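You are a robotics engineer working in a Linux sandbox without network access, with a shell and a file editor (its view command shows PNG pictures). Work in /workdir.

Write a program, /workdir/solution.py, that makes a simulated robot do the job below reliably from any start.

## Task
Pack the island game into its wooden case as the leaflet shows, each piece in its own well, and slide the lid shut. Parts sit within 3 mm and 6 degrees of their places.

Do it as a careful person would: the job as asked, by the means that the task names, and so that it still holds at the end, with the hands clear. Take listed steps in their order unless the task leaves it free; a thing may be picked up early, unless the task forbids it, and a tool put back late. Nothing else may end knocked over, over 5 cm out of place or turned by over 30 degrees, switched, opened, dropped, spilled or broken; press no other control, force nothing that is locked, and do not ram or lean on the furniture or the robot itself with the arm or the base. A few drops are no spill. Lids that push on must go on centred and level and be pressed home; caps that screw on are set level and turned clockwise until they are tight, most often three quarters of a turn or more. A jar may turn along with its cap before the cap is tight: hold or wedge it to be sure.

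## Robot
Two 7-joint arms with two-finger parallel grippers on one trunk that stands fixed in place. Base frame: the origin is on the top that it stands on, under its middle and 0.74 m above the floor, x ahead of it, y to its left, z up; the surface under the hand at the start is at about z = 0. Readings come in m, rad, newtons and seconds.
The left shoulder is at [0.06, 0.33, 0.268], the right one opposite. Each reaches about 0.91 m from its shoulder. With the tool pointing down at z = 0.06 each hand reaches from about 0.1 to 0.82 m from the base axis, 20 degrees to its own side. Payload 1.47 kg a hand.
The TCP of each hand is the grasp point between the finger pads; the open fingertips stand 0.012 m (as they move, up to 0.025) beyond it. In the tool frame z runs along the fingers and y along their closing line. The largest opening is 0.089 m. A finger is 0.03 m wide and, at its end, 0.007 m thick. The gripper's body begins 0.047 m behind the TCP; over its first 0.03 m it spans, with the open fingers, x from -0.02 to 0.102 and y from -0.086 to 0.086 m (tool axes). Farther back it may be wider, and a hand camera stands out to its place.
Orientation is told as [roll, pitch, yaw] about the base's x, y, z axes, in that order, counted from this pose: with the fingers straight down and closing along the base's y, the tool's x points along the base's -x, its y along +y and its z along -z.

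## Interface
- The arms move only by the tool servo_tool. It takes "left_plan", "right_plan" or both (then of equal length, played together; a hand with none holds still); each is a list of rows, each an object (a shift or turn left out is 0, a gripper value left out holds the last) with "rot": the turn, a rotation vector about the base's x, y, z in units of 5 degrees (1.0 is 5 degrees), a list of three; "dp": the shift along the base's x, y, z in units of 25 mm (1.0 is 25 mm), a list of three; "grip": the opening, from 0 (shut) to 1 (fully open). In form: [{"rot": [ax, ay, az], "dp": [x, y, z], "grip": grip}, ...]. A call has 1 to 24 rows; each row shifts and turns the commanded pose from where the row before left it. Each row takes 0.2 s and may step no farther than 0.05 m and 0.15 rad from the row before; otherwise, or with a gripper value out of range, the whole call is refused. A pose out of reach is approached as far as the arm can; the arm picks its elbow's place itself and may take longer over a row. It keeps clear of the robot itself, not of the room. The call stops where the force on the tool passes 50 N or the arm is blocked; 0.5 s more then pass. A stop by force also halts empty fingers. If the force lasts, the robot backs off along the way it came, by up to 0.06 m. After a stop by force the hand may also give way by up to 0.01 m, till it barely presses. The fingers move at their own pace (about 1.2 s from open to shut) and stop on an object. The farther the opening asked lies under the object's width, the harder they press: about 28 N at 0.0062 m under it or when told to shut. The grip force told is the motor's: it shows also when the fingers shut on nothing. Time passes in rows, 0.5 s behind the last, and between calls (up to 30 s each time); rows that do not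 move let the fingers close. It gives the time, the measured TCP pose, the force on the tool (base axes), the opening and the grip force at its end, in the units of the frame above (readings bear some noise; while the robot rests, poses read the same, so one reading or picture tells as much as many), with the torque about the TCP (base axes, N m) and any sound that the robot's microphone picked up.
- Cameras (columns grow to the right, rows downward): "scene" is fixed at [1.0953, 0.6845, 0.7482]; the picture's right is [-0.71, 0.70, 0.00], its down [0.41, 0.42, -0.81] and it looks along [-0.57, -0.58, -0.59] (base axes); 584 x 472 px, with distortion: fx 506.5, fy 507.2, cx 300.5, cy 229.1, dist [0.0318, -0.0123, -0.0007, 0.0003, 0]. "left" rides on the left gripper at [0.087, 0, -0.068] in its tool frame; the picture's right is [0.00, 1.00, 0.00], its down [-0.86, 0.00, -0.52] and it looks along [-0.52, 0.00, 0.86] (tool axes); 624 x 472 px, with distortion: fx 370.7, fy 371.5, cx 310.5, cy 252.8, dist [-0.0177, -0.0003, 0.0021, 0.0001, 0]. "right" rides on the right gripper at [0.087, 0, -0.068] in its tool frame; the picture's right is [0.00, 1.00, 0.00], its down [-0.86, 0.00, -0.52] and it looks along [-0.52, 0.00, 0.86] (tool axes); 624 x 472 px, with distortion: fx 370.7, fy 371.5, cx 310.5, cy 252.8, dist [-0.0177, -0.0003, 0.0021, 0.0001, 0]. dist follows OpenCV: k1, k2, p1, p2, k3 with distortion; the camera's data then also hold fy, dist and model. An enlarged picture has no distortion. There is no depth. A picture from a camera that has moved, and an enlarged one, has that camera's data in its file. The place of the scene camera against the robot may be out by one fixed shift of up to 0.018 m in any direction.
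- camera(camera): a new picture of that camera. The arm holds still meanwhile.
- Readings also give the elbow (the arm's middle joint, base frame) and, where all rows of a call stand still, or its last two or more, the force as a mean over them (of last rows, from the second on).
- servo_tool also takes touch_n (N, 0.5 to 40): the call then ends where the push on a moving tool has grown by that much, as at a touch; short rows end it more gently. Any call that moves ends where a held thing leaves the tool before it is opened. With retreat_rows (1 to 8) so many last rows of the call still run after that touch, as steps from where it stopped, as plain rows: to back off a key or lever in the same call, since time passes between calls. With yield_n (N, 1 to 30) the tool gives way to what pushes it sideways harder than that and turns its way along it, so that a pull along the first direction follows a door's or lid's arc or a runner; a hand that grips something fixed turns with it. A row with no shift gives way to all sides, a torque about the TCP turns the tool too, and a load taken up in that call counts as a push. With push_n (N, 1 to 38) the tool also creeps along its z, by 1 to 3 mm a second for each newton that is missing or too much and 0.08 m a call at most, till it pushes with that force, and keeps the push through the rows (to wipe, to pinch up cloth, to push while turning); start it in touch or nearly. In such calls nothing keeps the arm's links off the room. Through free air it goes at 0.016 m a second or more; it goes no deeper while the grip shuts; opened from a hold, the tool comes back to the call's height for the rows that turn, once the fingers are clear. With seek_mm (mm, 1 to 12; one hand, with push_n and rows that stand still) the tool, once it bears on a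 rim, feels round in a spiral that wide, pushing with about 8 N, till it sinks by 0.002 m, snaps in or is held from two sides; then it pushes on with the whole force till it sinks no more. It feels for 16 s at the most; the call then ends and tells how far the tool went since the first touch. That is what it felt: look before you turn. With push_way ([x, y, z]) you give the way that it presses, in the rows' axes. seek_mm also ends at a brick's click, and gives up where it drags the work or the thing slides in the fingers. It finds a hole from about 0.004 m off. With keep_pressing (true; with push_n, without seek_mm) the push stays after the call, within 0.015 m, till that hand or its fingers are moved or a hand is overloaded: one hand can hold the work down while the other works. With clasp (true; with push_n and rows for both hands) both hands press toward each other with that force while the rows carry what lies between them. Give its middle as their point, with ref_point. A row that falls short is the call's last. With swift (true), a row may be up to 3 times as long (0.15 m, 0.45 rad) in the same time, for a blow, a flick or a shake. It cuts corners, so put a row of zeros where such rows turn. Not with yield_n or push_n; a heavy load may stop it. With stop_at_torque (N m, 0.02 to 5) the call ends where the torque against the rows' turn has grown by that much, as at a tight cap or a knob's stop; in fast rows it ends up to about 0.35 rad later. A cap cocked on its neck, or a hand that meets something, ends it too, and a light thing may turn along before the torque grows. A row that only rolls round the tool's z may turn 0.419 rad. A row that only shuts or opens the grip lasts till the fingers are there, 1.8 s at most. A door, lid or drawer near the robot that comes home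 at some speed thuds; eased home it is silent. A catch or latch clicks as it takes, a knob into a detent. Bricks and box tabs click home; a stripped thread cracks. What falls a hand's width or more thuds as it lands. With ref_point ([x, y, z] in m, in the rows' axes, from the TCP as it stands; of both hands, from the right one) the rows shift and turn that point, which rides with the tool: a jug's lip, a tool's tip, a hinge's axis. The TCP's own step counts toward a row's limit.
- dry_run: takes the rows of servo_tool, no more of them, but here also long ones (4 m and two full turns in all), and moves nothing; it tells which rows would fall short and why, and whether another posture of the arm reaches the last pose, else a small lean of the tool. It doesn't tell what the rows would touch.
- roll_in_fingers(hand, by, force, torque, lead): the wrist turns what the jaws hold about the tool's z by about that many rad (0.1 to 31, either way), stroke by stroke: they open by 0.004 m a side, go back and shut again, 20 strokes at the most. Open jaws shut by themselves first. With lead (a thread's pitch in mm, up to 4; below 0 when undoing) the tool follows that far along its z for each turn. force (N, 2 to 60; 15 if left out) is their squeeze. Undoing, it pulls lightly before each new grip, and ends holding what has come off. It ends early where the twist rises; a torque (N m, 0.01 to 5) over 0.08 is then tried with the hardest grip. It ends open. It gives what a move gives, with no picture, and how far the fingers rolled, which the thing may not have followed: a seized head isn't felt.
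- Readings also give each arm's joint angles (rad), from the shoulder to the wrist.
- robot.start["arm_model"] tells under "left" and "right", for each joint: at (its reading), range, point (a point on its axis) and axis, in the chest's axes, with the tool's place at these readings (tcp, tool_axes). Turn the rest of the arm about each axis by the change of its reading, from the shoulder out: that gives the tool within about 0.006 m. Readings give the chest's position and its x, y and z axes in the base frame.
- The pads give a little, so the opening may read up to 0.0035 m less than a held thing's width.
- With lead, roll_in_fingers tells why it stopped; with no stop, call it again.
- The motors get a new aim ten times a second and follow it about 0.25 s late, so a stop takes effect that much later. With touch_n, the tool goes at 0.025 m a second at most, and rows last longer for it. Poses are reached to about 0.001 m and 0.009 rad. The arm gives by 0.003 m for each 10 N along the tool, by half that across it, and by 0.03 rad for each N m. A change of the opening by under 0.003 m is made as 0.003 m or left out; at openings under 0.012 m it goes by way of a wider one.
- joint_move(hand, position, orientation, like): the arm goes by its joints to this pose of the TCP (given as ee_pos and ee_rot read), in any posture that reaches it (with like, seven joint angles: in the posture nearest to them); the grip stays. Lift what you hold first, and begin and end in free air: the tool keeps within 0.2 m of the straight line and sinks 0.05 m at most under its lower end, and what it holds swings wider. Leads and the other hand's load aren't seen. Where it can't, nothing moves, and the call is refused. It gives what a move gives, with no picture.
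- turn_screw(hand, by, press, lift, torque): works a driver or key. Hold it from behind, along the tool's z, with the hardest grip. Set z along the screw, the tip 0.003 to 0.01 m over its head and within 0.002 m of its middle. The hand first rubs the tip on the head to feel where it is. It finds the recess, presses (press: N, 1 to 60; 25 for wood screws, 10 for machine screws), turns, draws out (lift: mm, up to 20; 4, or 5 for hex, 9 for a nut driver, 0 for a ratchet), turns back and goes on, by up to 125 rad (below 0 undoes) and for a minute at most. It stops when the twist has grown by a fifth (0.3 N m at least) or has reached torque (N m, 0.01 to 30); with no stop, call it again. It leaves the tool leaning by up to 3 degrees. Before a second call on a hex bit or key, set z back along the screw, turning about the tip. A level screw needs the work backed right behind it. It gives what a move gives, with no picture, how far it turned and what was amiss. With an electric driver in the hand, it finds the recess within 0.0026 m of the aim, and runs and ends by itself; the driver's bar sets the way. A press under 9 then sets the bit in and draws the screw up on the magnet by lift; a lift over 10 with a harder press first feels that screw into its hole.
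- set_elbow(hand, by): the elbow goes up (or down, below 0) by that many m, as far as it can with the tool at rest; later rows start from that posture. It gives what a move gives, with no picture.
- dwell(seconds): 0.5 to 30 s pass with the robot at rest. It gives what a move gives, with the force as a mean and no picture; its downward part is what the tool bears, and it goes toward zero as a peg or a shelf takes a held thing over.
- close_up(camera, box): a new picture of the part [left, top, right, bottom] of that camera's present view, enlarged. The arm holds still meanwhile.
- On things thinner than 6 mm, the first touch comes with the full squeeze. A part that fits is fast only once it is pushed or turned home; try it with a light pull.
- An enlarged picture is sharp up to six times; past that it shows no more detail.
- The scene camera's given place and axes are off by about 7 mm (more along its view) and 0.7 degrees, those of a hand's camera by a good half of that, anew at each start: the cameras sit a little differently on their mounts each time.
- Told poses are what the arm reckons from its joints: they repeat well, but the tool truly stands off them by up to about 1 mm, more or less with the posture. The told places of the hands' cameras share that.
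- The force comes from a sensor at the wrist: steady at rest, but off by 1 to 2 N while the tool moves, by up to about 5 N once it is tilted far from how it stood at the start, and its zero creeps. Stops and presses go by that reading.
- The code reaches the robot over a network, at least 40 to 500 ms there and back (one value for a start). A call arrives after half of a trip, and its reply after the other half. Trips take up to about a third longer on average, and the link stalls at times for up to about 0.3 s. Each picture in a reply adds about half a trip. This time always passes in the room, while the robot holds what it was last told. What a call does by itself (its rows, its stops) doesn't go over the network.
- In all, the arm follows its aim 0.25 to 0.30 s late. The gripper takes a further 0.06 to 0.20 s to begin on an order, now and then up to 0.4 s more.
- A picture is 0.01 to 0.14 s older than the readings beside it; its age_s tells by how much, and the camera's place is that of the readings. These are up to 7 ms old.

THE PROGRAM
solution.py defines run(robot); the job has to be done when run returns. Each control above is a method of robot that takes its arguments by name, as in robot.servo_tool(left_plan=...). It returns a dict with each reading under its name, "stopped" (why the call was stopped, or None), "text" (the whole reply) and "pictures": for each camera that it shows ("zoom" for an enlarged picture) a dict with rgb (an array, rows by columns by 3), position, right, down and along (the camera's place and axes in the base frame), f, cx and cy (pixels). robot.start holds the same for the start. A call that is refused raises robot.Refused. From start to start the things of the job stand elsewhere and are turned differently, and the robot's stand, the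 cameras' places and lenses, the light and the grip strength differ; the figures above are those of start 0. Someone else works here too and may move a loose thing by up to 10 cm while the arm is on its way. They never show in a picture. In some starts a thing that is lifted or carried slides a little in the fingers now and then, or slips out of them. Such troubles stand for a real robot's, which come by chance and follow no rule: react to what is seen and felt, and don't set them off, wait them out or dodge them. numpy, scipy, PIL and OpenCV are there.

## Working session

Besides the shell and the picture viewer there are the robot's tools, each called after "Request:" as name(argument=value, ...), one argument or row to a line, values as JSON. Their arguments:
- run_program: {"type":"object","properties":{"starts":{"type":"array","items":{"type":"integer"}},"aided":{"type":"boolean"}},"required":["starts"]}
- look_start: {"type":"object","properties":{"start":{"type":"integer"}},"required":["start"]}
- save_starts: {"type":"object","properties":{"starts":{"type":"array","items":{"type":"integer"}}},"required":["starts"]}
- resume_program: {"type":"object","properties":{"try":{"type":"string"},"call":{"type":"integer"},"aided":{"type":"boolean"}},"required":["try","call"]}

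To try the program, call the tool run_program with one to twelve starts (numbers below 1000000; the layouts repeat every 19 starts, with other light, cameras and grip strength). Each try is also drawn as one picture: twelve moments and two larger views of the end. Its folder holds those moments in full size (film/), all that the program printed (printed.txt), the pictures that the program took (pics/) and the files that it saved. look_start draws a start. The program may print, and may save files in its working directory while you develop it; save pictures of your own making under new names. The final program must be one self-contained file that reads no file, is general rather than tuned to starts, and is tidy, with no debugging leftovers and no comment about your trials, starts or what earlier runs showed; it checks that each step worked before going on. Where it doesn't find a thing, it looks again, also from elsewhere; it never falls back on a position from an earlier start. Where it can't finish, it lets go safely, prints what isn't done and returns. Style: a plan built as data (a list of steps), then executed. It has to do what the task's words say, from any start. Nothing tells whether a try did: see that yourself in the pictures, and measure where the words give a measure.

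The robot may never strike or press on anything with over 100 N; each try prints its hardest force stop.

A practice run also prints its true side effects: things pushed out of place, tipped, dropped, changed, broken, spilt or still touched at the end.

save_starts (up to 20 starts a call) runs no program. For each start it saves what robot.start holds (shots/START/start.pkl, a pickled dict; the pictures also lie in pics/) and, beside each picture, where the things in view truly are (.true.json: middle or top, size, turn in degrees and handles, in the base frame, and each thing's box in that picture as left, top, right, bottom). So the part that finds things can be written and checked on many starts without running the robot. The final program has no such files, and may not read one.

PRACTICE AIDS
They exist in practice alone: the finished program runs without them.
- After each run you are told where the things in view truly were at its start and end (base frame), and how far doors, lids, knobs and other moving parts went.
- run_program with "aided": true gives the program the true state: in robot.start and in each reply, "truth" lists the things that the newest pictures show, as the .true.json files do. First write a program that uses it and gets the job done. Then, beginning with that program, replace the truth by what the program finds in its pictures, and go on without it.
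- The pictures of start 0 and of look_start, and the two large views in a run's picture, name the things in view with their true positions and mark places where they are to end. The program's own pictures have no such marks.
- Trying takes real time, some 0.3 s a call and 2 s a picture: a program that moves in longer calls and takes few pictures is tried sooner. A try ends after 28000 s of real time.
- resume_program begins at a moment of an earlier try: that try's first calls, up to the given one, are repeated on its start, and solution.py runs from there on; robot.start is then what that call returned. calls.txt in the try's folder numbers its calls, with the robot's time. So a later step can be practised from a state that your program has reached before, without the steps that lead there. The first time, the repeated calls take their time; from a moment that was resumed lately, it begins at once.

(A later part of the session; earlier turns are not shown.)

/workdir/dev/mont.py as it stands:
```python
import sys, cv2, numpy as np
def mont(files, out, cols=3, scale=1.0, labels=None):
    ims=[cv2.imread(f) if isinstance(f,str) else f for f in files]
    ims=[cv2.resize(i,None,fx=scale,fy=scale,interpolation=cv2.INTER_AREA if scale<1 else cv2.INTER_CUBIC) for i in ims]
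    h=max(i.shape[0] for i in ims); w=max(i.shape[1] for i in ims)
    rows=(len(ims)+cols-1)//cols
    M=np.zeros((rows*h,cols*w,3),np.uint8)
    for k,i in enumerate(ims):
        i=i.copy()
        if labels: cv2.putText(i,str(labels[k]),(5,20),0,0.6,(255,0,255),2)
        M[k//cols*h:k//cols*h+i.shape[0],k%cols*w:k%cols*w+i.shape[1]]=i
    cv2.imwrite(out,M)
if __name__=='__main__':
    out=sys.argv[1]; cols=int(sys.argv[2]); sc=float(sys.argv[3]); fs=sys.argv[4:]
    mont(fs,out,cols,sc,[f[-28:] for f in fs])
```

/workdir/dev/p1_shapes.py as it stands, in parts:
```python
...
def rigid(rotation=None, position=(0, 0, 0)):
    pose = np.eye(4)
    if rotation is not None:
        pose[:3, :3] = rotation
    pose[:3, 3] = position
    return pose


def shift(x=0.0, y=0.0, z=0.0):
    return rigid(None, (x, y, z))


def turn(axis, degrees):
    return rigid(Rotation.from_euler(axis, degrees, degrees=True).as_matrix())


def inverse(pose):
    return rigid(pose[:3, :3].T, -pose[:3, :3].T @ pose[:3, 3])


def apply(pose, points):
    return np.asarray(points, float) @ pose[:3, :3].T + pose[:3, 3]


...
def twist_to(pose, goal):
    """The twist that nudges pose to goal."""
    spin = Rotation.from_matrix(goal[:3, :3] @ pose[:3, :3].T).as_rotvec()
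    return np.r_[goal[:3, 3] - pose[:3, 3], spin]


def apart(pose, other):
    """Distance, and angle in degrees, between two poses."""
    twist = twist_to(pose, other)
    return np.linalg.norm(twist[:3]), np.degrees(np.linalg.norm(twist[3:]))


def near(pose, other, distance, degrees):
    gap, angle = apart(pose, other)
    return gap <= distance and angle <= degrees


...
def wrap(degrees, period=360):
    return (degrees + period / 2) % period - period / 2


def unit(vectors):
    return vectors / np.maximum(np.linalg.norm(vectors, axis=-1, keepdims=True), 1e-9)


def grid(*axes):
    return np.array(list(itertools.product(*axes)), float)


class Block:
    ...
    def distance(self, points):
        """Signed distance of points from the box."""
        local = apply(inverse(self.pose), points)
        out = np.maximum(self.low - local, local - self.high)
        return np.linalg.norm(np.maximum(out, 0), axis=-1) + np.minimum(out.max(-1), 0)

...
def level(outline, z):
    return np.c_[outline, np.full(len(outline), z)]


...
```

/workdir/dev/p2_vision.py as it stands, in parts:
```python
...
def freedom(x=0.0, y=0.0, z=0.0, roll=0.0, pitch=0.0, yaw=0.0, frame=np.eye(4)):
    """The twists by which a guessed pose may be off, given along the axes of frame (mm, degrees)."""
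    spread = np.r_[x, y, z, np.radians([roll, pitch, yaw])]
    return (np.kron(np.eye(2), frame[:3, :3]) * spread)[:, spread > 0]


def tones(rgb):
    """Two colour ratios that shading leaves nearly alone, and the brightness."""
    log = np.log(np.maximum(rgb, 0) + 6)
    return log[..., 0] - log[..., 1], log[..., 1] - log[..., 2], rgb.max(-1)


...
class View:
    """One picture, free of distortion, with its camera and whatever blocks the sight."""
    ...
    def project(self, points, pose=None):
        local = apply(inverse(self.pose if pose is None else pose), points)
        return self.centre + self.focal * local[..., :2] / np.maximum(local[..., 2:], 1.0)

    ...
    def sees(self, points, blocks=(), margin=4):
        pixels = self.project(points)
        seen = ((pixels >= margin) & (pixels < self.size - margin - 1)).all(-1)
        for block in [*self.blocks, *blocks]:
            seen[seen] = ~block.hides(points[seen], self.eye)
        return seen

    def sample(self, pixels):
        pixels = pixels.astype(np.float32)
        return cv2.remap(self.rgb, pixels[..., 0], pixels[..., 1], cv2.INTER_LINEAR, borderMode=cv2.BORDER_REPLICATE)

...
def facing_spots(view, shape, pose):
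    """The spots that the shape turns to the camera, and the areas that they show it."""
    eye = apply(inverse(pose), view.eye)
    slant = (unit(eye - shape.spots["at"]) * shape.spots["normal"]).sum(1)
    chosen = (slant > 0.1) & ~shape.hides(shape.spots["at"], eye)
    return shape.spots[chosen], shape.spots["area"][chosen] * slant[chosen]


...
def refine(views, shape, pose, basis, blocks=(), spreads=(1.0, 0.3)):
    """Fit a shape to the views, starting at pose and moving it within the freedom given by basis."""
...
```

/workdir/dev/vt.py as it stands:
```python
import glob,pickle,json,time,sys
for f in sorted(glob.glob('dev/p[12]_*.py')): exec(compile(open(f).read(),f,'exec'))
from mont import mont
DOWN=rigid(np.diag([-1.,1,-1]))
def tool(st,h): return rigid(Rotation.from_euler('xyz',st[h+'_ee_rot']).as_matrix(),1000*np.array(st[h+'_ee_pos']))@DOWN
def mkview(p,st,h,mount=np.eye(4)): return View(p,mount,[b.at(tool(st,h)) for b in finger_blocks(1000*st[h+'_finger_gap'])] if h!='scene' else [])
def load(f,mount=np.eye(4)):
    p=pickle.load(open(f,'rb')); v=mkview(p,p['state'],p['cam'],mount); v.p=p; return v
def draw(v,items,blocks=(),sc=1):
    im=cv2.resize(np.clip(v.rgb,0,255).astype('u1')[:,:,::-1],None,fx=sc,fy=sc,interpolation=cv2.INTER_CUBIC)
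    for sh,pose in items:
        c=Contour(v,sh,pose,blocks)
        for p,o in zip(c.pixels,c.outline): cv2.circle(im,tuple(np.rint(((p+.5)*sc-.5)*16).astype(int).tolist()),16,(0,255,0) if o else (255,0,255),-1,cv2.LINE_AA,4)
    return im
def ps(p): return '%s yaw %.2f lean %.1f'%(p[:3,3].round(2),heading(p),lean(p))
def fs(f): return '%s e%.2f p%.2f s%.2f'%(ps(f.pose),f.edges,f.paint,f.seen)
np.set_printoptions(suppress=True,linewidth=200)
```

View /workdir/dev/m.png

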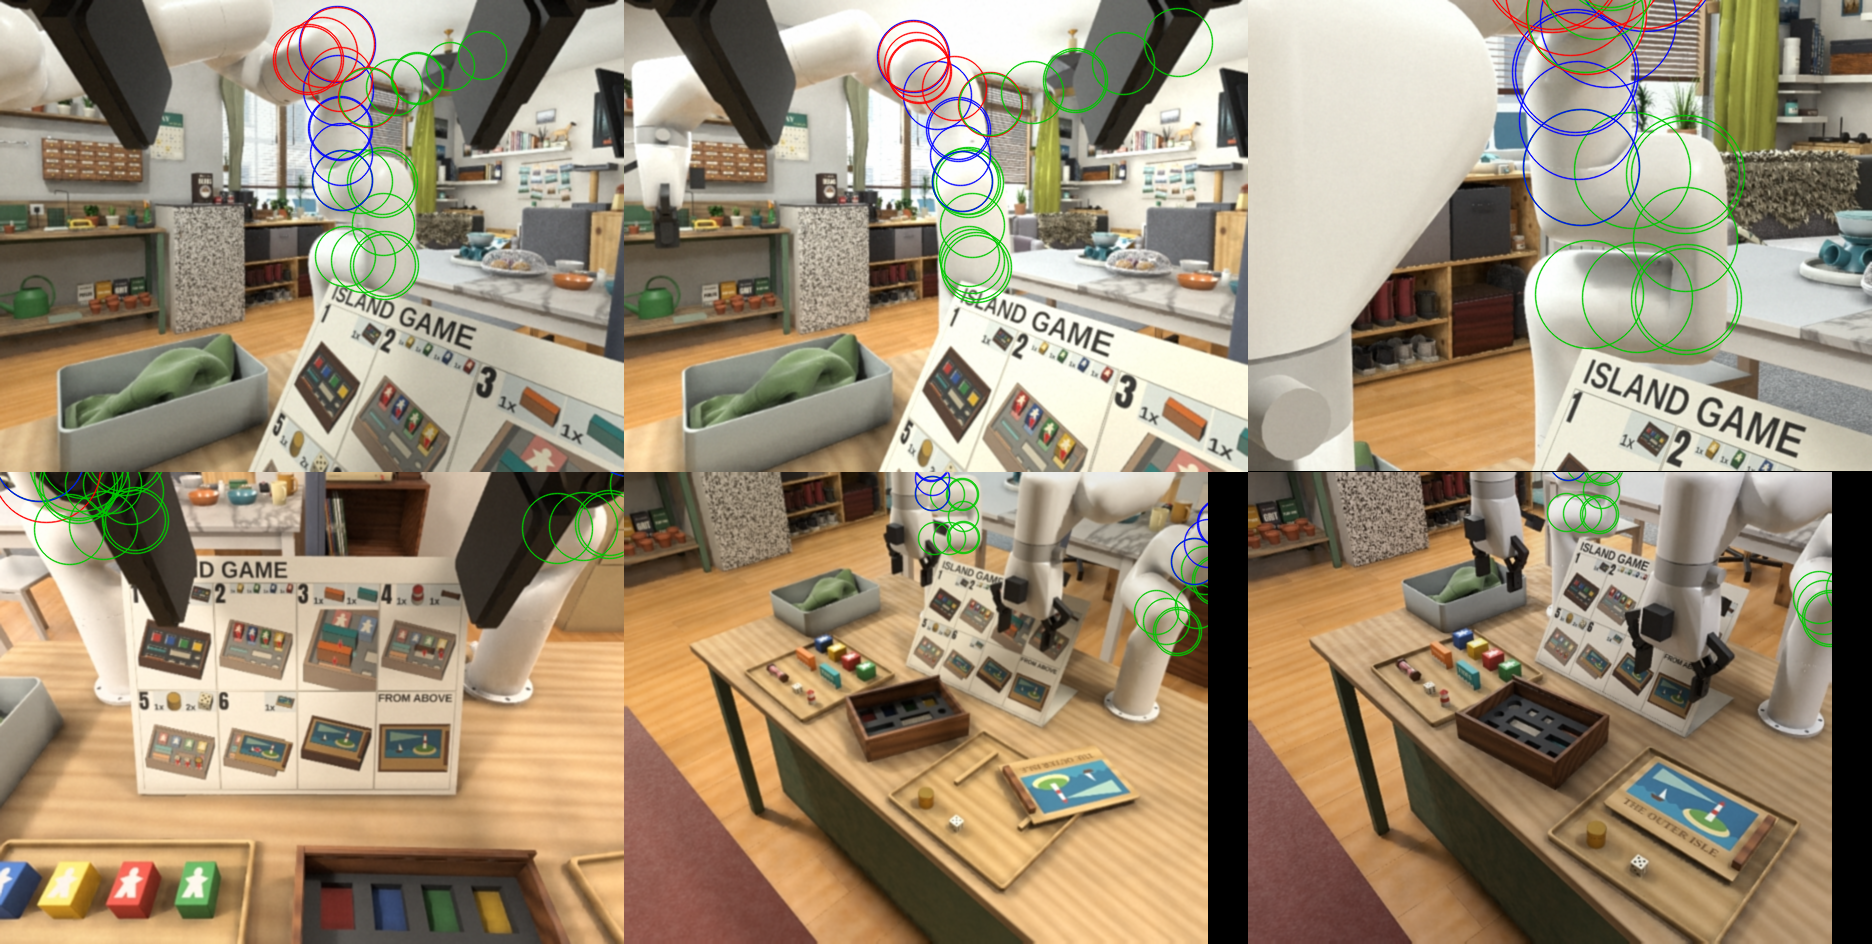

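```bash
cd /workdir && cat > dev/p3_arm.py <<'EOF'
# ---------------------------------------------------------------- kinematics

DOWN = turn("y", 180)
CAMERA = shift(87, 0, -68) @ turn("y", -31.2) @ turn("z", 90)

# The arm, stretched upwards from its shoulder, as capsules: joint that carries it, ends, radius.
LINKS = [
    (1, (0, 0, 0), (0, 76, 0), 52), (1, (0, 76, 0), (0, 76, 115), 52), (1, (0, 76, 115), (0, 0, 125), 50),
    (2, (0, 0, 125), (5, 10, 210), 50), (2, (5, 10, 210), (52, 55, 293), 52), (3, (52, 0, 293), (-25, 0, 386), 55),
    (4, (-25, 0, 386), (-25, 0, 520), 50), (4, (-25, 0, 520), (-25, -40, 636), 58),
    (5, (-25, 0, 636), (-101, 0, 636), 55), (6, (-101, 0, 636), (-101, 0, 790), 55),
]


class Arm:
    """Where an arm's tool and links are for given joint angles, and the reverse."""

    def __init__(self, start, name):
        model = start["arm_model"][name]
        chest = rigid(np.array(start["chest axes"]).T, 1000 * np.array(start["chest position"]))
        self.reading, self.limits = np.array(model["at"]), np.array(model["range"])
        self.points = apply(chest, 1000 * np.array(model["point"]))
        self.axes = unit(np.array(model["axis"]) @ chest[:3, :3].T)
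        self.tool = chest @ rigid(np.array(model["tool_axes"]).T, 1000 * np.array(model["tcp"]))
        self.shoulder, self.sense = self.points[0], np.sign(self.axes[0, 2])
        self.cross = np.cross(np.eye(3), self.axes[:, None])
        upright = self.frames(np.zeros(7))
        balls = [(joint, apply(inverse(upright[joint]), self.shoulder + centre), radius)
                 for joint, a, b, radius in LINKS for centre in np.linspace(a, b, 5)]
        self.carriers, self.centres, self.radii = map(np.array, zip(*balls))

    def frames(self, joints):
        angles = (joints - self.reading)[:, None, None]
        frames = np.tile(np.eye(4), (7, 1, 1))
        frames[:, :3, :3] += np.sin(angles) * self.cross + (1 - np.cos(angles)) * (self.cross @ self.cross)
        frames[:, :3, 3] = self.points - np.einsum("nij,nj->ni", frames[:, :3, :3], self.points)
        return np.array(list(itertools.accumulate(frames, np.matmul)))

    def layout(self, joints):
        """The tool's pose and the centres of the balls that make up the links."""
        frames = self.frames(joints)
        carriers = frames[self.carriers]
        return frames[6] @ self.tool, np.einsum("nij,nj->ni", carriers[:, :3, :3], self.centres) + carriers[:, :3, 3]

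    def solve(self, pose, swivel=0.0):
        """Joint angles for the pose with the forearm rolled by swivel, or None if it is out of reach."""
        x, y, _ = apply(pose, (0, 0, -246)) - self.shoulder
        azimuth, yaw = np.arctan2(y, x), np.arctan2(-pose[0, 1], pose[1, 1])
        joints = np.array([self.sense * azimuth, 0.3, 0, 1.9, swivel, 1.0, self.sense * (azimuth - yaw) - np.pi])
        free = [0, 1, 2, 3, 5, 6]
        for _ in range(25):
            frames = self.frames(joints)
            tool = frames[6] @ self.tool
            error = twist_to(tool, pose) * [1, 1, 1, 300, 300, 300]
            if np.linalg.norm(error) < 0.5:
                joints[6] = wrap(joints[6], 2 * np.pi)
                return joints if ((joints - self.limits.T) * [[1], [-1]]).min() > 0.08 and joints[3] > 0.65 else None
            axes = np.einsum("nij,nj->ni", frames[:, :3, :3], self.axes)
            points = np.einsum("nij,nj->ni", frames[:, :3, :3], self.points) + frames[:, :3, 3]
            jacobian = np.c_[np.cross(axes, tool[:3, 3] - points), 300 * axes][free]
            change = np.linalg.solve(jacobian @ jacobian.T + 40 * np.eye(6), jacobian @ error)
            joints[free] += change * min(1, 0.5 / abs(change).max())
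        return None
EOF
sed -i 's/p\[12\]_/p[123]_/' dev/vt.py; sed -i '/^DOWN=/d' dev/vt.py
cat >> dev/vt.py <<'EOF'
def truth(s):
    T={}
    for c in ('scene','left','right'):
        for t in json.load(open('shots/%d/pics/000_%s.true.json'%(s,c)))['things']:
            T[t['name'],tuple(t['centre'])]=t
    return tposes(list(T.values()))
def tposes(T):
    P={}; bx=[t for t in T if t['name']=='player box']; dk=[t for t in T if 'deck' in t['name']]
    def pose(t,z=None,dy=0): c=1000*np.array(t['centre']); return shift(c[0],c[1],c[2] if z is None else z)@turn('z',t['yaw']+dy)
    for n,t in zip(('red box','blue box','green box','yellow box'),bx): P[n]=pose(t)
    for n,t in zip(('teal deck','orange deck'),dk): P[n]=pose(t)
    for t in T:
        n=t['name']
        if 'case' in n: P['case']=pose(t,0)
        if 'lid' in n: P['lid']=pose(t)@shift(z=-10.5)
        if 'leaflet' in n: P['leaflet']=pose(t,0)@shift(y=-26.5)
        if 'tray' in n: P['left tray' if t['centre'][1]>0 else 'right tray']=pose(t,0)
        if 'die' in n: P['second die' if t['centre'][1]>0.1 else 'first die']=pose(t)
        if 'timer' in n: P['sand timer']=pose(t,None,-90)
        if 'pawn' in n: P['lighthouse']=pose(t)
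        if 'pot' in n: P['coin pot']=pose(t)
    return P
EOF
cat > dev/t6.py <<'EOF'
exec(open('dev/vt.py').read())
st=pickle.load(open('shots/4/start.pkl','rb')); A={h:Arm(st,h) for h in ('left','right')}
def clr(a,q,L):
    _,c=a.layout(q); d=SHAPES['leaflet'].solids[0].at(L).distance(c)-a.radii; return d.min()
P=truth(4); a=A['right']
t=time.time(); q=a.solve(shift(498,187,50)@turn('z',180)@DOWN); print(time.time()-t,q.round(2),clr(a,q,P['leaflet']),ps(P['leaflet']))
for s in range(19):
    P=truth(s); L=P['leaflet']; out=[]
    rt,lt=P['right tray'],P['left tray']
    for h,pts in (('right',[P['blue box'][:2,3],P['sand timer'][:2,3],(430,rt[1,3]+145+130+78),(480,rt[1,3]+145+130+89),(520,rt[1,3]+145+130+89)]),('left',[(530,rt[1,3]+145+130+40),(480,rt[1,3]+145+130)])):
      for p in pts:
        r=[]
        for sw in (0,-.3,.3,-.6,.6):
            q=A[h].solve(shift(*p,50)@turn('z',180)@DOWN,sw); r.append(-99 if q is None else clr(A[h],q,L))
        out.append('%4d/%4d(%d)'%(r[0],max(r),np.argmax(r)))
    print('%2d'%s,'corner',apply(L,(-210,70,265))[:2].round(),'gap %d..%d'%(rt[1,3]+145,lt[1,3]-145),' '.join(out))
ims=[]
def over(v,state,start):
    im=np.clip(v.rgb,0,255).astype('u1')[:,:,::-1].copy()
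    for h in ('left','right'):
        a=Arm(start,h)
        for w,r,l in list(zip(a.layout(np.array(state[h+'_joint angles']))[1],a.radii,a.carriers))[::2]:
                d=apply(inverse(v.pose),w)[2]
                if d>150: cv2.circle(im,tuple(int(k) for k in v.project(w)),int(r*v.focal[0]/d),[(0,0,255),(0,200,0),(255,0,0)][l%3],1,cv2.LINE_AA)
    return im
for n in ('arm1','arm3','arm5'):
    v=load('runs/006_start4/%s.pkl'%n); ims.append(over(v,v.p['state'],st)[::-1,::-1].copy())
mont(ims,'dev/m.png',3,1)
EOF
python3 dev/t6.py
```

```text
0.0016396045684814453 [ 0.87  0.93 -0.    1.17  0.    1.05  0.87] 35.44207413254939 [227.5 -38.    0. ] yaw 90.00 lean 0.0
 0 corner [ 192. -207.] gap -171..145   70/ 125(4)   67/  90(4)  118/ 118(0)  109/ 109(0)   98/  98(0)   89/  95(1)   91/  95(3)
 1 corner [ 158. -279.] gap -168..150   26/  56(4)   29/  56(4)   56/  56(4)   56/  56(0)   56/  56(4)  141/ 159(3)  142/ 159(3)
 2 corner [ 173. -137.] gap -69..300  113/ 170(2)  104/ 122(4)  113/ 113(0)  112/ 112(0)   92/  92(0)   68/  68(1)   66/  68(1)
 3 corner [ 195. -204.] gap -170..152   74/ 130(2)   73/  98(4)   98/  98(1)  112/ 112(0)  101/ 101(0)  100/ 106(3)  105/ 105(3)
 4 corner [ 157. -248.] gap -70..299   46/  73(2)   41/  66(4)   68/  73(4)   53/  59(4)   40/  44(4)  132/ 132(1)  132/ 132(0)
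 5 corner [ 171. -232.] gap -172..155   42/  93(2)   41/  69(4)   93/  93(4)   88/  88(0)   78/  78(0)  103/ 114(3)  105/ 114(3)
 6 corner [ 183. -229.] gap -120..233   64/ 105(2)   60/  84(4)   98/ 102(2)   83/  88(4)   72/  74(4)  123/ 132(3)  127/ 132(3)
 7 corner [ 119. -193.] gap -166..178   21/  95(1)   25/  65(4)   75/  95(2)   65/  82(2)   56/  71(2)   77/  77(1)   77/  77(1)
 8 corner [ 164. -228.] gap -74..246   54/  91(4)   49/  74(4)   78/  83(4)   62/  64(4)   49/  50(2)  135/ 138(3)  138/ 138(0)
 9 corner [ 143. -237.] gap -222..146    2/  71(1)   15/  64(4)   69/  71(4)   68/  71(2)   62/  71(2)   92/ 112(3)   92/ 107(3)
10 corner [ 175. -238.] gap -170..162   45/  93(2)   46/  75(4)   93/  93(2)   88/  90(4)   78/  78(0)  107/ 118(3)  109/ 118(3)
11 corner [ 154. -207.] gap -170..171   36/ 100(2)   38/  69(4)   97/ 100(2)   87/  88(2)   76/  77(2)   92/ 101(3)   95/ 101(3)
12 corner [ 208. -292.] gap -170..179   73/  98(4)   70/  93(2)   98/  98(1)   98/  98(2)   87/  98(4)  156/ 178(3)  139/ 142(1)
13 corner [ 197. -203.] gap -70..222   94/ 127(2)   84/ 106(2)  103/ 109(4)   86/  89(2)   72/  74(2)   81/  81(1)   81/  81(0)
14 corner [ 163. -203.] gap -124..218   53/ 110(2)   55/  97(4)  101/ 101(0)   86/  86(0)   74/  74(0)   82/  82(0)   82/  82(0)
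15 corner [ 174. -194.] gap -118..232   68/ 123(4)   67/  99(4)  109/ 109(0)   93/  93(0)   81/  81(0)   77/  77(1)   77/  77(3)
16 corner [ 173. -245.] gap -167..172   42/  86(4)   43/  72(4)   86/  86(0)   83/  86(4)   73/  75(4)  116/ 130(3)  118/ 130(3)
17 corner [ 190. -196.] gap -70..276   90/ 132(2)   80/ 101(4)   83/  84(1)   86/  87(4)   71/  71(0)  127/ 131(1)  125/ 131(3)
18 corner [ 193. -241.] gap -70..290   81/ 105(2)   72/  96(2)   88/ 102(4)   72/  83(4)   59/  64(2)  119/ 119(1)  119/ 119(0)
```

View /workdir/dev/m.png

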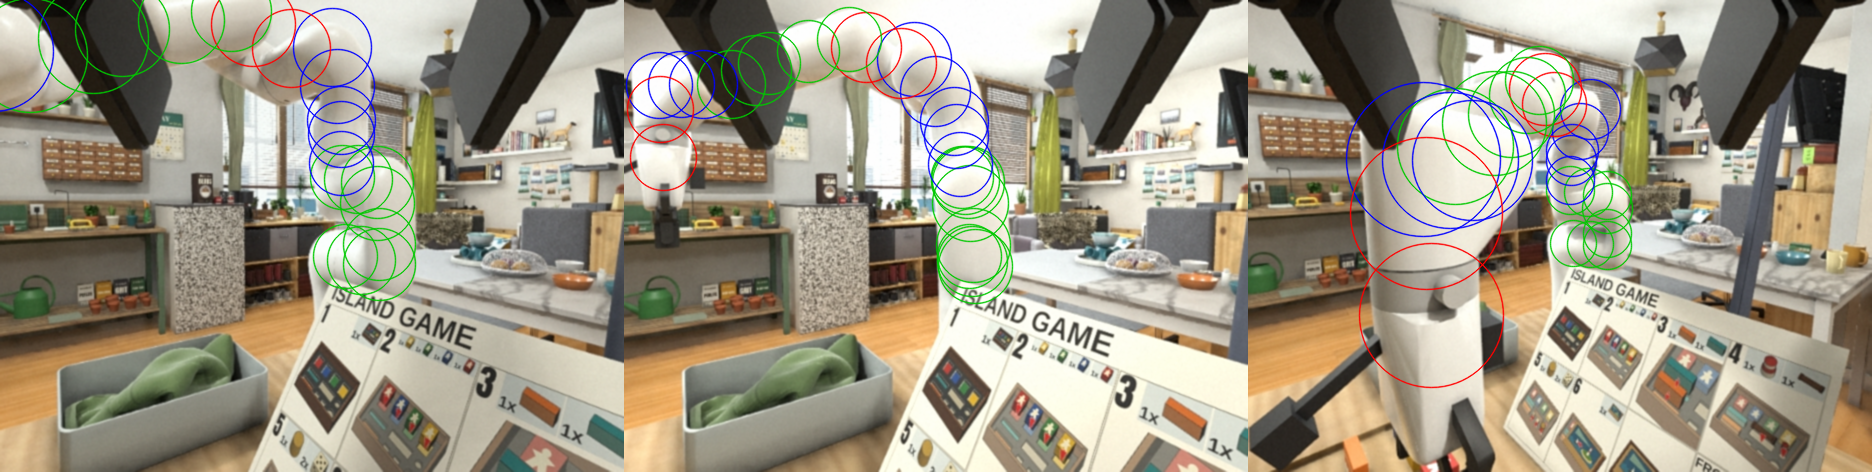

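```bash
cd /workdir && grep -n -B3 -A3 -i "blocked" runs/005_start4/log.txt | cut -c1-330 | head -40; head -24 runs/006_start4/log.txt | cut -c1-260; cat > dev/t7.py <<'EOF'
exec(open('dev/vt.py').read())
import os
for d in ('005','006'):
  last=None
  for f in sorted(glob.glob('runs/%s_start4/*.pkl'%d),key=lambda f:pickle.load(open(f,'rb'))['state']['time_s']):
    p=pickle.load(open(f,'rb')); t=[(t['centre'],t['yaw'],t['tilt']) for t in p['truth'] or [] if 'leaf' in t['name']]
    if t and t!=last: print(f,t); last=t
m=pickle.load(open('dev/m4r.pkl','rb')); sh=SHAPES['leaflet']; ims=[]
for n,mm in (('leaflet',m),('arm5',np.eye(4)),('arm2',np.eye(4))):
    v=load('runs/006_start4/%s.pkl'%n,mm); L=tposes(v.p['truth'])['leaflet']; ims.append(draw(v,[(sh,L)]))
    print(ps(L),fs(refine([v],sh,L,freedom(10,10,yaw=3))))
mont(ims,'dev/m.png',3,1)
EOF
python3 dev/t7.py
```

```text
131-203.2 right go [0.4976 0.1868 0.064 ] [0.4979, 0.1769, 0.0808] [0.007, 0.005, -1.595] F [0.9, -0.1, -0.4] T [0.01, 0.14, 0.01] gap 0.0192 18.2 []
132-STOP stopped in row 19 (right hand): the force on the tool changed by as much as was asked; the commanded pose now lies on the row's line, as far along as the tool got
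133-208.4 right go [0.4976 0.1868 0.046 ] [0.4986, 0.1864, 0.0512] [0.0, 0.002, -1.596] F [0.2, 0.2, 0.7] T [0.0, 0.07, 0.0] gap 0.0192 18.2 []
134:STOP stopped in row 3 (right hand): the arm was blocked (upper arm on something outside); the commanded pose is now the measured one
135-212.6 right seek [0.4962, 0.1876, 0.0538] [0.016, 0.003, -1.594] F [0.3, -0.2, 0.1] T [0.04, 0.03, -0.01] gap 0.0192 17.9 []
136: ['hardest press of base, trunk or arm so far: 52 N', 'stops so far: 1', 'stopped in row 3 (right hand): the arm was blocked (upper arm on something outside); the commanded pose is now the measured one']
137:STOP stopped in row 1 (left hand): the arm was blocked (arm near the other arm); the commanded pose is now the measured one
138-213.2 right grip 0.0240 [0.4961, 0.1884, 0.0562] [0.021, 0.003, -1.592] F [-0.1, -0.2, 0.2] T [0.04, -0.01, -0.01] gap 0.024 0.0 []
139-214.2 right go [0.4961 0.1884 0.1362] [0.4997, 0.1824, 0.1272] [0.009, 0.0, -1.599] F [5.5, -3.7, -7.0] T [0.3, 0.31, 0.03] gap 0.024 0.1 []
140-== die
3.4 left jm [0.42 0.45 0.3 ] [0.4197, 0.4502, 0.2999] [0.002, 0.002, -3.14] F [0.2, 0.1, 0.1] T [-0.02, 0.04, -0.01] gap 0.0888 0.0 []
     like [-0.322 -0.337  0.     2.173  0.     1.305 -0.322] 0.0 got [-0.312, -0.34, -0.009, 2.176, -0.002, 1.304, -0.319] None
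7.2 right jm [ 0.45 -0.2   0.2 ] [0.4499, -0.2007, 0.1999] [-0.001, 0.001, 3.14] F [0.0, 0.0, 0.3] T [0.0, 0.01, 0.0] gap 0.0888 0.2 []
     like [ 0.322 -0.161  0.     2.3   -0.     1.003  0.322] 0.0 got [0.248, -0.164, 0.068, 2.302, 0.014, 1.0, 0.311] None
== awareness
9.8 right jm [0.4483 0.1772 0.1325] [0.4492, 0.1756, 0.1332] [-0.001, 0.0, 3.142] F [0.2, -0.2, 0.2] T [0.02, 0.03, 0.0] gap 0.0888 0.0 []
     like [ 0.917  0.667  0.     1.375 -0.     1.1    0.917] 0.0 got [0.906, 0.661, 0.012, 1.382, -0.007, 1.096, 0.92] None
11.7 right jm [0.4976 0.1868 0.128 ] [0.4977, 0.1865, 0.1279] [-0.001, 0.0, 3.142] F [0.0, -0.3, 0.1] T [0.03, 0.01, 0.0] gap 0.0888 0.0 []
     like [ 0.868  0.842  0.     1.092 -0.     1.208  0.868] 0.0 got [0.864, 0.84, 0.007, 1.098, -0.005, 1.204, 0.869] None
12.8 right jm [0.4976 0.215  0.128 ] [0.4975, 0.2147, 0.1278] [0.0, 0.0, 3.142] F [0.0, -0.2, 0.2] T [0.02, -0.01, 0.0] gap 0.0888 0.2 []
     like [ 0.894  0.976  0.     0.857 -0.     1.309  0.894] 0.0 got [0.89, 0.972, 0.009, 0.864, -0.007, 1.306, 0.897] None
13.8 right jm [0.4976 0.23   0.12  ] [0.4975, 0.2303, 0.1211] [-0.001, 0.001, 3.142] F [0.2, -0.2, 0.4] T [0.05, 0.02, 0.01] gap 0.0888 0.0 []
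     like [ 0.907  1.086  0.     0.683 -0.     1.373  0.907] 0.0 got [0.904, 1.08, 0.009, 0.691, -0.009, 1.368, 0.911] None
16.3 right jm [ 0.45 -0.1   0.25] [0.4494, -0.1001, 0.2504] [-0.001, 0.001, 3.142] F [0.3, -0.1, 0.4] T [0.01, 0.04, 0.0] gap 0.0888 0.1 []
     like [ 0.533 -0.069  0.     2.054 -0.     1.156  0.533] 0.0 got [0.595, -0.072, -0.061, 2.058, -0.003, 1.155, 0.538] None
17.7 right jm [ 0.55 -0.33  0.25] [0.5497, -0.3305, 0.2506] [-0.002, 0.0, -3.14] F [0.3, 0.0, 0.3] T [0.0, 0.03, 0.0] gap 0.0888 0.2 []
     like [ 0.     0.054  0.     1.914 -0.     1.174  0.   ] 0.0 got [0.002, 0.052, -0.003, 1.913, 0.002, 1.175, -0.003] None
20.1 left jm [0.3742 0.033  0.3991] [0.3739, 0.0327, 0.3994] [0.005, -0.958, -2.185] F [-0.1, -1.2, 0.9] T [0.23, -0.06, -0.09] gap 0.0888 0.0 []
     like [ 0.279 -0.088  0.     1.884  0.897  1.704  1.194] 0.0 got [0.18, -0.091, 0.096, 1.885, 0.904, 1.707, 1.189] None
22.7 right jm [ 0.45 -0.65  0.3 ] [0.451, -0.649, 0.3003] [0.0, 0.0, 3.141] F [0.1, 0.1, 0.3] T [-0.01, 0.01, 0.0] gap 0.0888 0.0 []
     like [-0.687  0.086  0.     1.732 -0.     1.324 -0.687] 0.0 got [-0.586, 0.087, -0.101, 1.731, 0.009, 1.325, -0.689] None
25.3 left jm [0.62 0.45 0.15] [0.6204, 0.4504, 0.1496] [0.004, 0.0, 3.14] F [-0.2, 0.2, 0.3] T [-0.02, -0.04, 0.01] gap 0.0888 0.1 []
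     like [-0.211  0.415  0.     1.722  0.     1.005 -0.211] 0.0 got [-0.222, 0.417, 0.009, 1.719, 0.0, 1.007, -0.215] None
28.3 right jm [ 0.45 -0.1   0.3 ] [0.4506, -0.1007, 0.2999] [0.0, 0.0, 3.142] F [-0.3, 0.0, 0.3] T [0.0, -0.05, 0.0] gap 0.0888 0.1 []
runs/005_start4/red_hover.pkl [([0.201, -0.038, 0.133], 90.0, 0)]
runs/005_start4/pawn_done.pkl [([0.205, -0.044, 0.133], 92.0, 0)]
runs/006_start4/arm1.pkl [([0.201, -0.038, 0.133], 90.0, 0)]
runs/006_start4/arm3.pkl [([0.206, -0.024, 0.133], 90.0, 0)]
[232.5 -24.    0. ] yaw 90.00 lean 0.0 [231.28 -23.73   0.  ] yaw 89.42 lean 0.0 e0.63 p0.74 s0.85
[232.5 -24.    0. ] yaw 90.00 lean 0.0 [235.64 -20.19   0.  ] yaw 90.48 lean 0.0 e0.77 p0.82 s0.66
[227.5 -38.    0. ] yaw 90.00 lean 0.0 [232.29 -40.11   0.  ] yaw 90.94 lean 0.0 e0.52 p0.69 s0.89
```

View /workdir/dev/m.png

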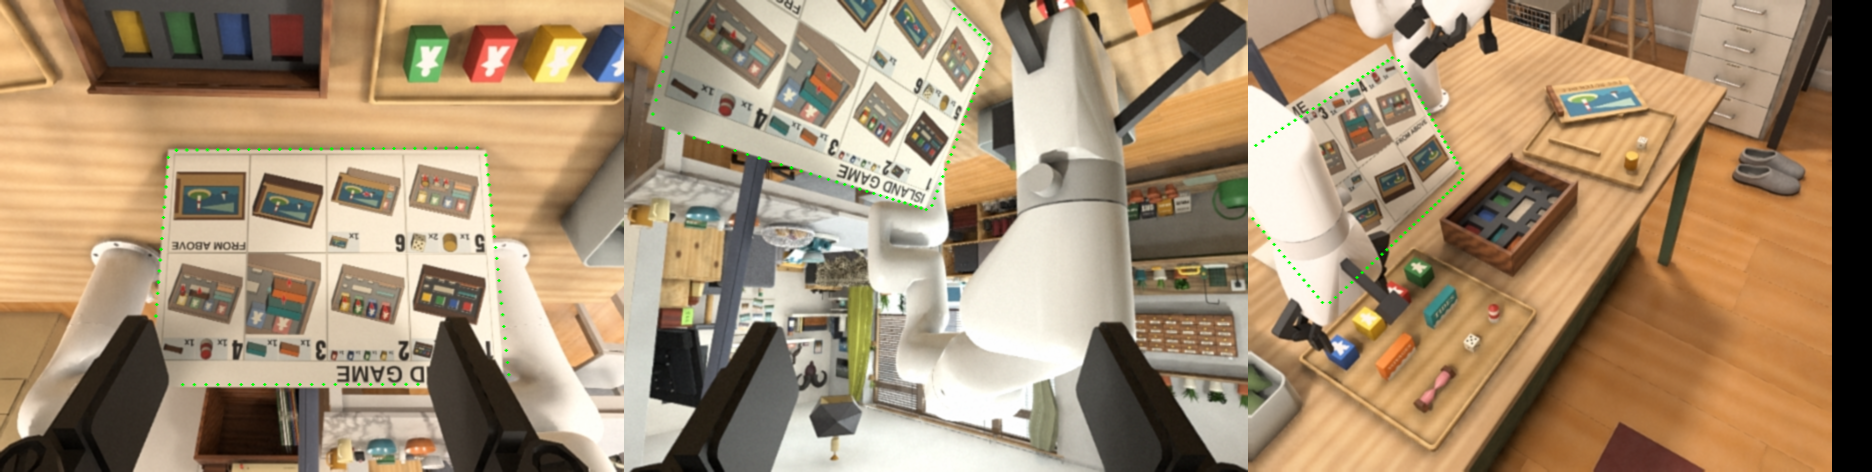

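```bash
cd /workdir && cat > dev/t8.py <<'EOF'
exec(open('dev/vt.py').read())
st=pickle.load(open('shots/4/start.pkl','rb')); a=Arm(st,'right'); L=truth(4)['leaflet']
def clr(a,q,L):
    _,c=a.layout(q); d=SHAPES['leaflet'].solids[0].at(L).distance(c)-a.radii; return d.min().round(1),d.argmin()
for f in ('005_start4/pawn_over','005_start4/pawn_low','005_start4/pawn_done','006_start4/arm3'):
    p=pickle.load(open('runs/%s.pkl'%f,'rb')); q=np.array(p['state']['right_joint angles']); print(f,q,p['state']['right_ee_pos'],clr(a,q,L),clr(a,q,tposes(p['truth']).get('leaflet',L)), apart(a.layout(q)[0],tool(p['state'],'right')))
p=pickle.load(open('runs/005_start4/pawn_low.pkl','rb'))
q=a.solve(shift(498.6,186.4,51)@turn('z',-91)@DOWN,p['state']['right_joint angles'][4]); print(q,clr(a,q,L))
v=View(p); print((inverse(tool(p['state'],'right'))@v.told).round(3)); print(CAMERA.round(3))
EOF
python3 dev/t8.py
```

```text
005_start4/pawn_over [ 0.693  0.384  0.026  1.56  -0.012  1.201 -0.85 ] [0.4994, 0.0499, 0.2203] (np.float64(73.3), np.int64(0)) (np.float64(73.3), np.int64(0)) (np.float64(0.6823888656140051), np.float64(0.0787490292811208))
005_start4/pawn_low [ 0.822  0.846  0.059  1.225 -0.052  1.063 -0.66 ] [0.4979, 0.1769, 0.0808] (np.float64(44.1), np.int64(15)) (np.float64(44.1), np.int64(15)) (np.float64(1.1502588884573322), np.float64(0.0770216334039082))
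005_start4/pawn_done [ 0.412  1.002  0.86   1.086 -0.724  1.332 -0.368] [0.4997, 0.1824, 0.1272] (np.float64(21.7), np.int64(12)) (np.float64(24.9), np.int64(13)) (np.float64(0.9921275231285326), np.float64(0.14586745314373403))
006_start4/arm3 [-0.586  0.087 -0.101  1.731  0.009  1.325 -0.689] [0.451, -0.649, 0.3003] (np.float64(4.0), np.int64(4)) (np.float64(14.4), np.int64(4)) (np.float64(1.3806692724548726), np.float64(0.08017145847129765))
[ 0.83145499  0.9282862   0.05635848  1.16613793 -0.052       1.04856024 -0.66166113] (np.float64(34.7), np.int64(15))
[[ -0.002  -0.857  -0.515  85.567]
 [  1.     -0.004   0.002   0.321]
 [ -0.003  -0.515   0.857 -69.072]
 [  0.      0.      0.      1.   ]]
[[  0.     -0.855  -0.518  87.   ]
 [  1.      0.      0.      0.   ]
 [  0.     -0.518   0.855 -68.   ]
 [  0.      0.      0.      1.   ]]
```

```bash
cd /workdir
python3 dev/mont.py dev/m.png 8 0.38 $(for i in $(seq 0 19); do echo shots/$i/pics/000_left.png shots/$i/pics/000_right.png; done); cat > dev/t9.py <<'EOF'
exec(open('dev/vt.py').read())
sh=SHAPES['case']
for s in range(20):
    st=pickle.load(open('shots/%d/start.pkl'%s,'rb')); P=truth(s); o='%2d'%s
    for h in ('left','right','scene'):
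        v=mkview(st['pictures'][h],st,h); sp,_=facing_spots(v,sh,P['case']); pts=apply(P['case'],sp['at'][sp['paint']=='grey']); pts=pts[v.sees(pts)]
        g=np.median(v.sample(v.project(pts)[None])[0],0) if len(pts)>5 else np.zeros(3)
        pts=level(grid(np.arange(330,690,10),np.arange(-500,500,10)),0); pts=pts[v.sees(pts)]
        t=np.median(v.sample(v.project(pts)[None])[0],0)
        o+=' | g %5.2f %5.2f %3d t %5.2f %5.2f %3d'%(*tones(g),*tones(t))
    print(o)
EOF
python3 dev/t9.py
```

```text
 0 | g -0.03  0.02  69 t  0.11  0.34 182 | g  0.01  0.12  74 t  0.21  0.36 192 | g  0.18  0.39  69 t  0.19  0.35 184
 1 | g  0.03  0.05  61 t  0.15  0.35 157 | g  0.03  0.02  68 t  0.22  0.33 166 | g  0.10  0.06  60 t  0.20  0.32 164
 2 | g  0.04  0.08  62 t  0.22  0.38 154 | g  0.13  0.16  81 t  0.29  0.42 188 | g  0.07  0.22  79 t  0.20  0.40 155
 3 | g  0.02  0.06  79 t  0.19  0.35 176 | g -0.00  0.17  89 t  0.19  0.37 173 | g -0.05  0.07  86 t  0.09  0.31 182
 4 | g -0.02  0.02  88 t  0.17  0.33 216 | g  0.07  0.07  75 t  0.22  0.36 197 | g  0.09  0.19  86 t  0.24  0.38 191
 5 | g  0.04  0.06  64 t  0.19  0.37 183 | g -0.04 -0.02  60 t  0.13  0.30 165 | g -0.04  0.03  54 t  0.16  0.31 177
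 6 | g  0.05  0.02  81 t  0.20  0.31 169 | g  0.04  0.04  77 t  0.19  0.34 195 | g  0.05  0.10  68 t  0.22  0.36 178
 7 | g -0.04  0.02  79 t  0.17  0.35 191 | g -0.00  0.04  66 t  0.21  0.38 173 | g -0.21 -0.09  90 t -0.07  0.19 155
 8 | g -0.01  0.05  72 t  0.06  0.36 185 | g  0.02  0.08  78 t  0.20  0.36 215 | g  0.07  0.08  71 t  0.18  0.36 194
 9 | g  0.05  0.09  59 t  0.20  0.39 196 | g  0.03  0.05  60 t  0.21  0.37 189 | g  0.05  0.07  72 t  0.21  0.38 199
10 | g  0.01  0.03  79 t  0.15  0.30 185 | g -0.01 -0.00  80 t  0.16  0.27 192 | g  0.10  0.19  71 t  0.20  0.31 194
11 | g  0.03  0.02  66 t  0.16  0.33 179 | g  0.00  0.01  58 t  0.18  0.32 156 | g  0.04  0.04  54 t  0.21  0.34 181
12 | g  0.00  0.07  84 t  0.17  0.38 193 | g -0.00  0.04  71 t  0.18  0.35 177 | g  0.01  0.06  74 t  0.20  0.35 196
13 | g -0.01  0.02  81 t  0.13  0.29 173 | g  0.08  0.08  72 t  0.21  0.35 177 | g  0.06  0.07  70 t  0.14  0.28 173
14 | g -0.04 -0.01  75 t  0.16  0.24 159 | g  0.02 -0.05  71 t  0.16  0.29 161 | g -0.00  0.00  60 t  0.18  0.26 136
15 | g  0.06 -0.02  69 t  0.12  0.26 174 | g -0.00 -0.02  64 t  0.17  0.27 183 | g -0.01 -0.03  61 t  0.15  0.26 168
16 | g  0.04  0.06  70 t  0.20  0.35 175 | g  0.01  0.01  68 t  0.20  0.32 163 | g  0.11  0.10  60 t  0.24  0.37 172
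17 | g  0.06  0.07  90 t  0.18  0.30 172 | g  0.10  0.09  86 t  0.27  0.32 194 | g  0.04  0.10  73 t  0.20  0.34 176
18 | g  0.01  0.03  74 t  0.20  0.34 180 | g -0.03  0.01  83 t  0.18  0.32 202 | g  0.08  0.07  83 t  0.17  0.34 182
19 | g  0.03  0.01  81 t  0.17  0.29 205 | g  0.00  0.02  80 t  0.16  0.30 206 | g  0.02  0.07  88 t  0.19  0.30 221
```

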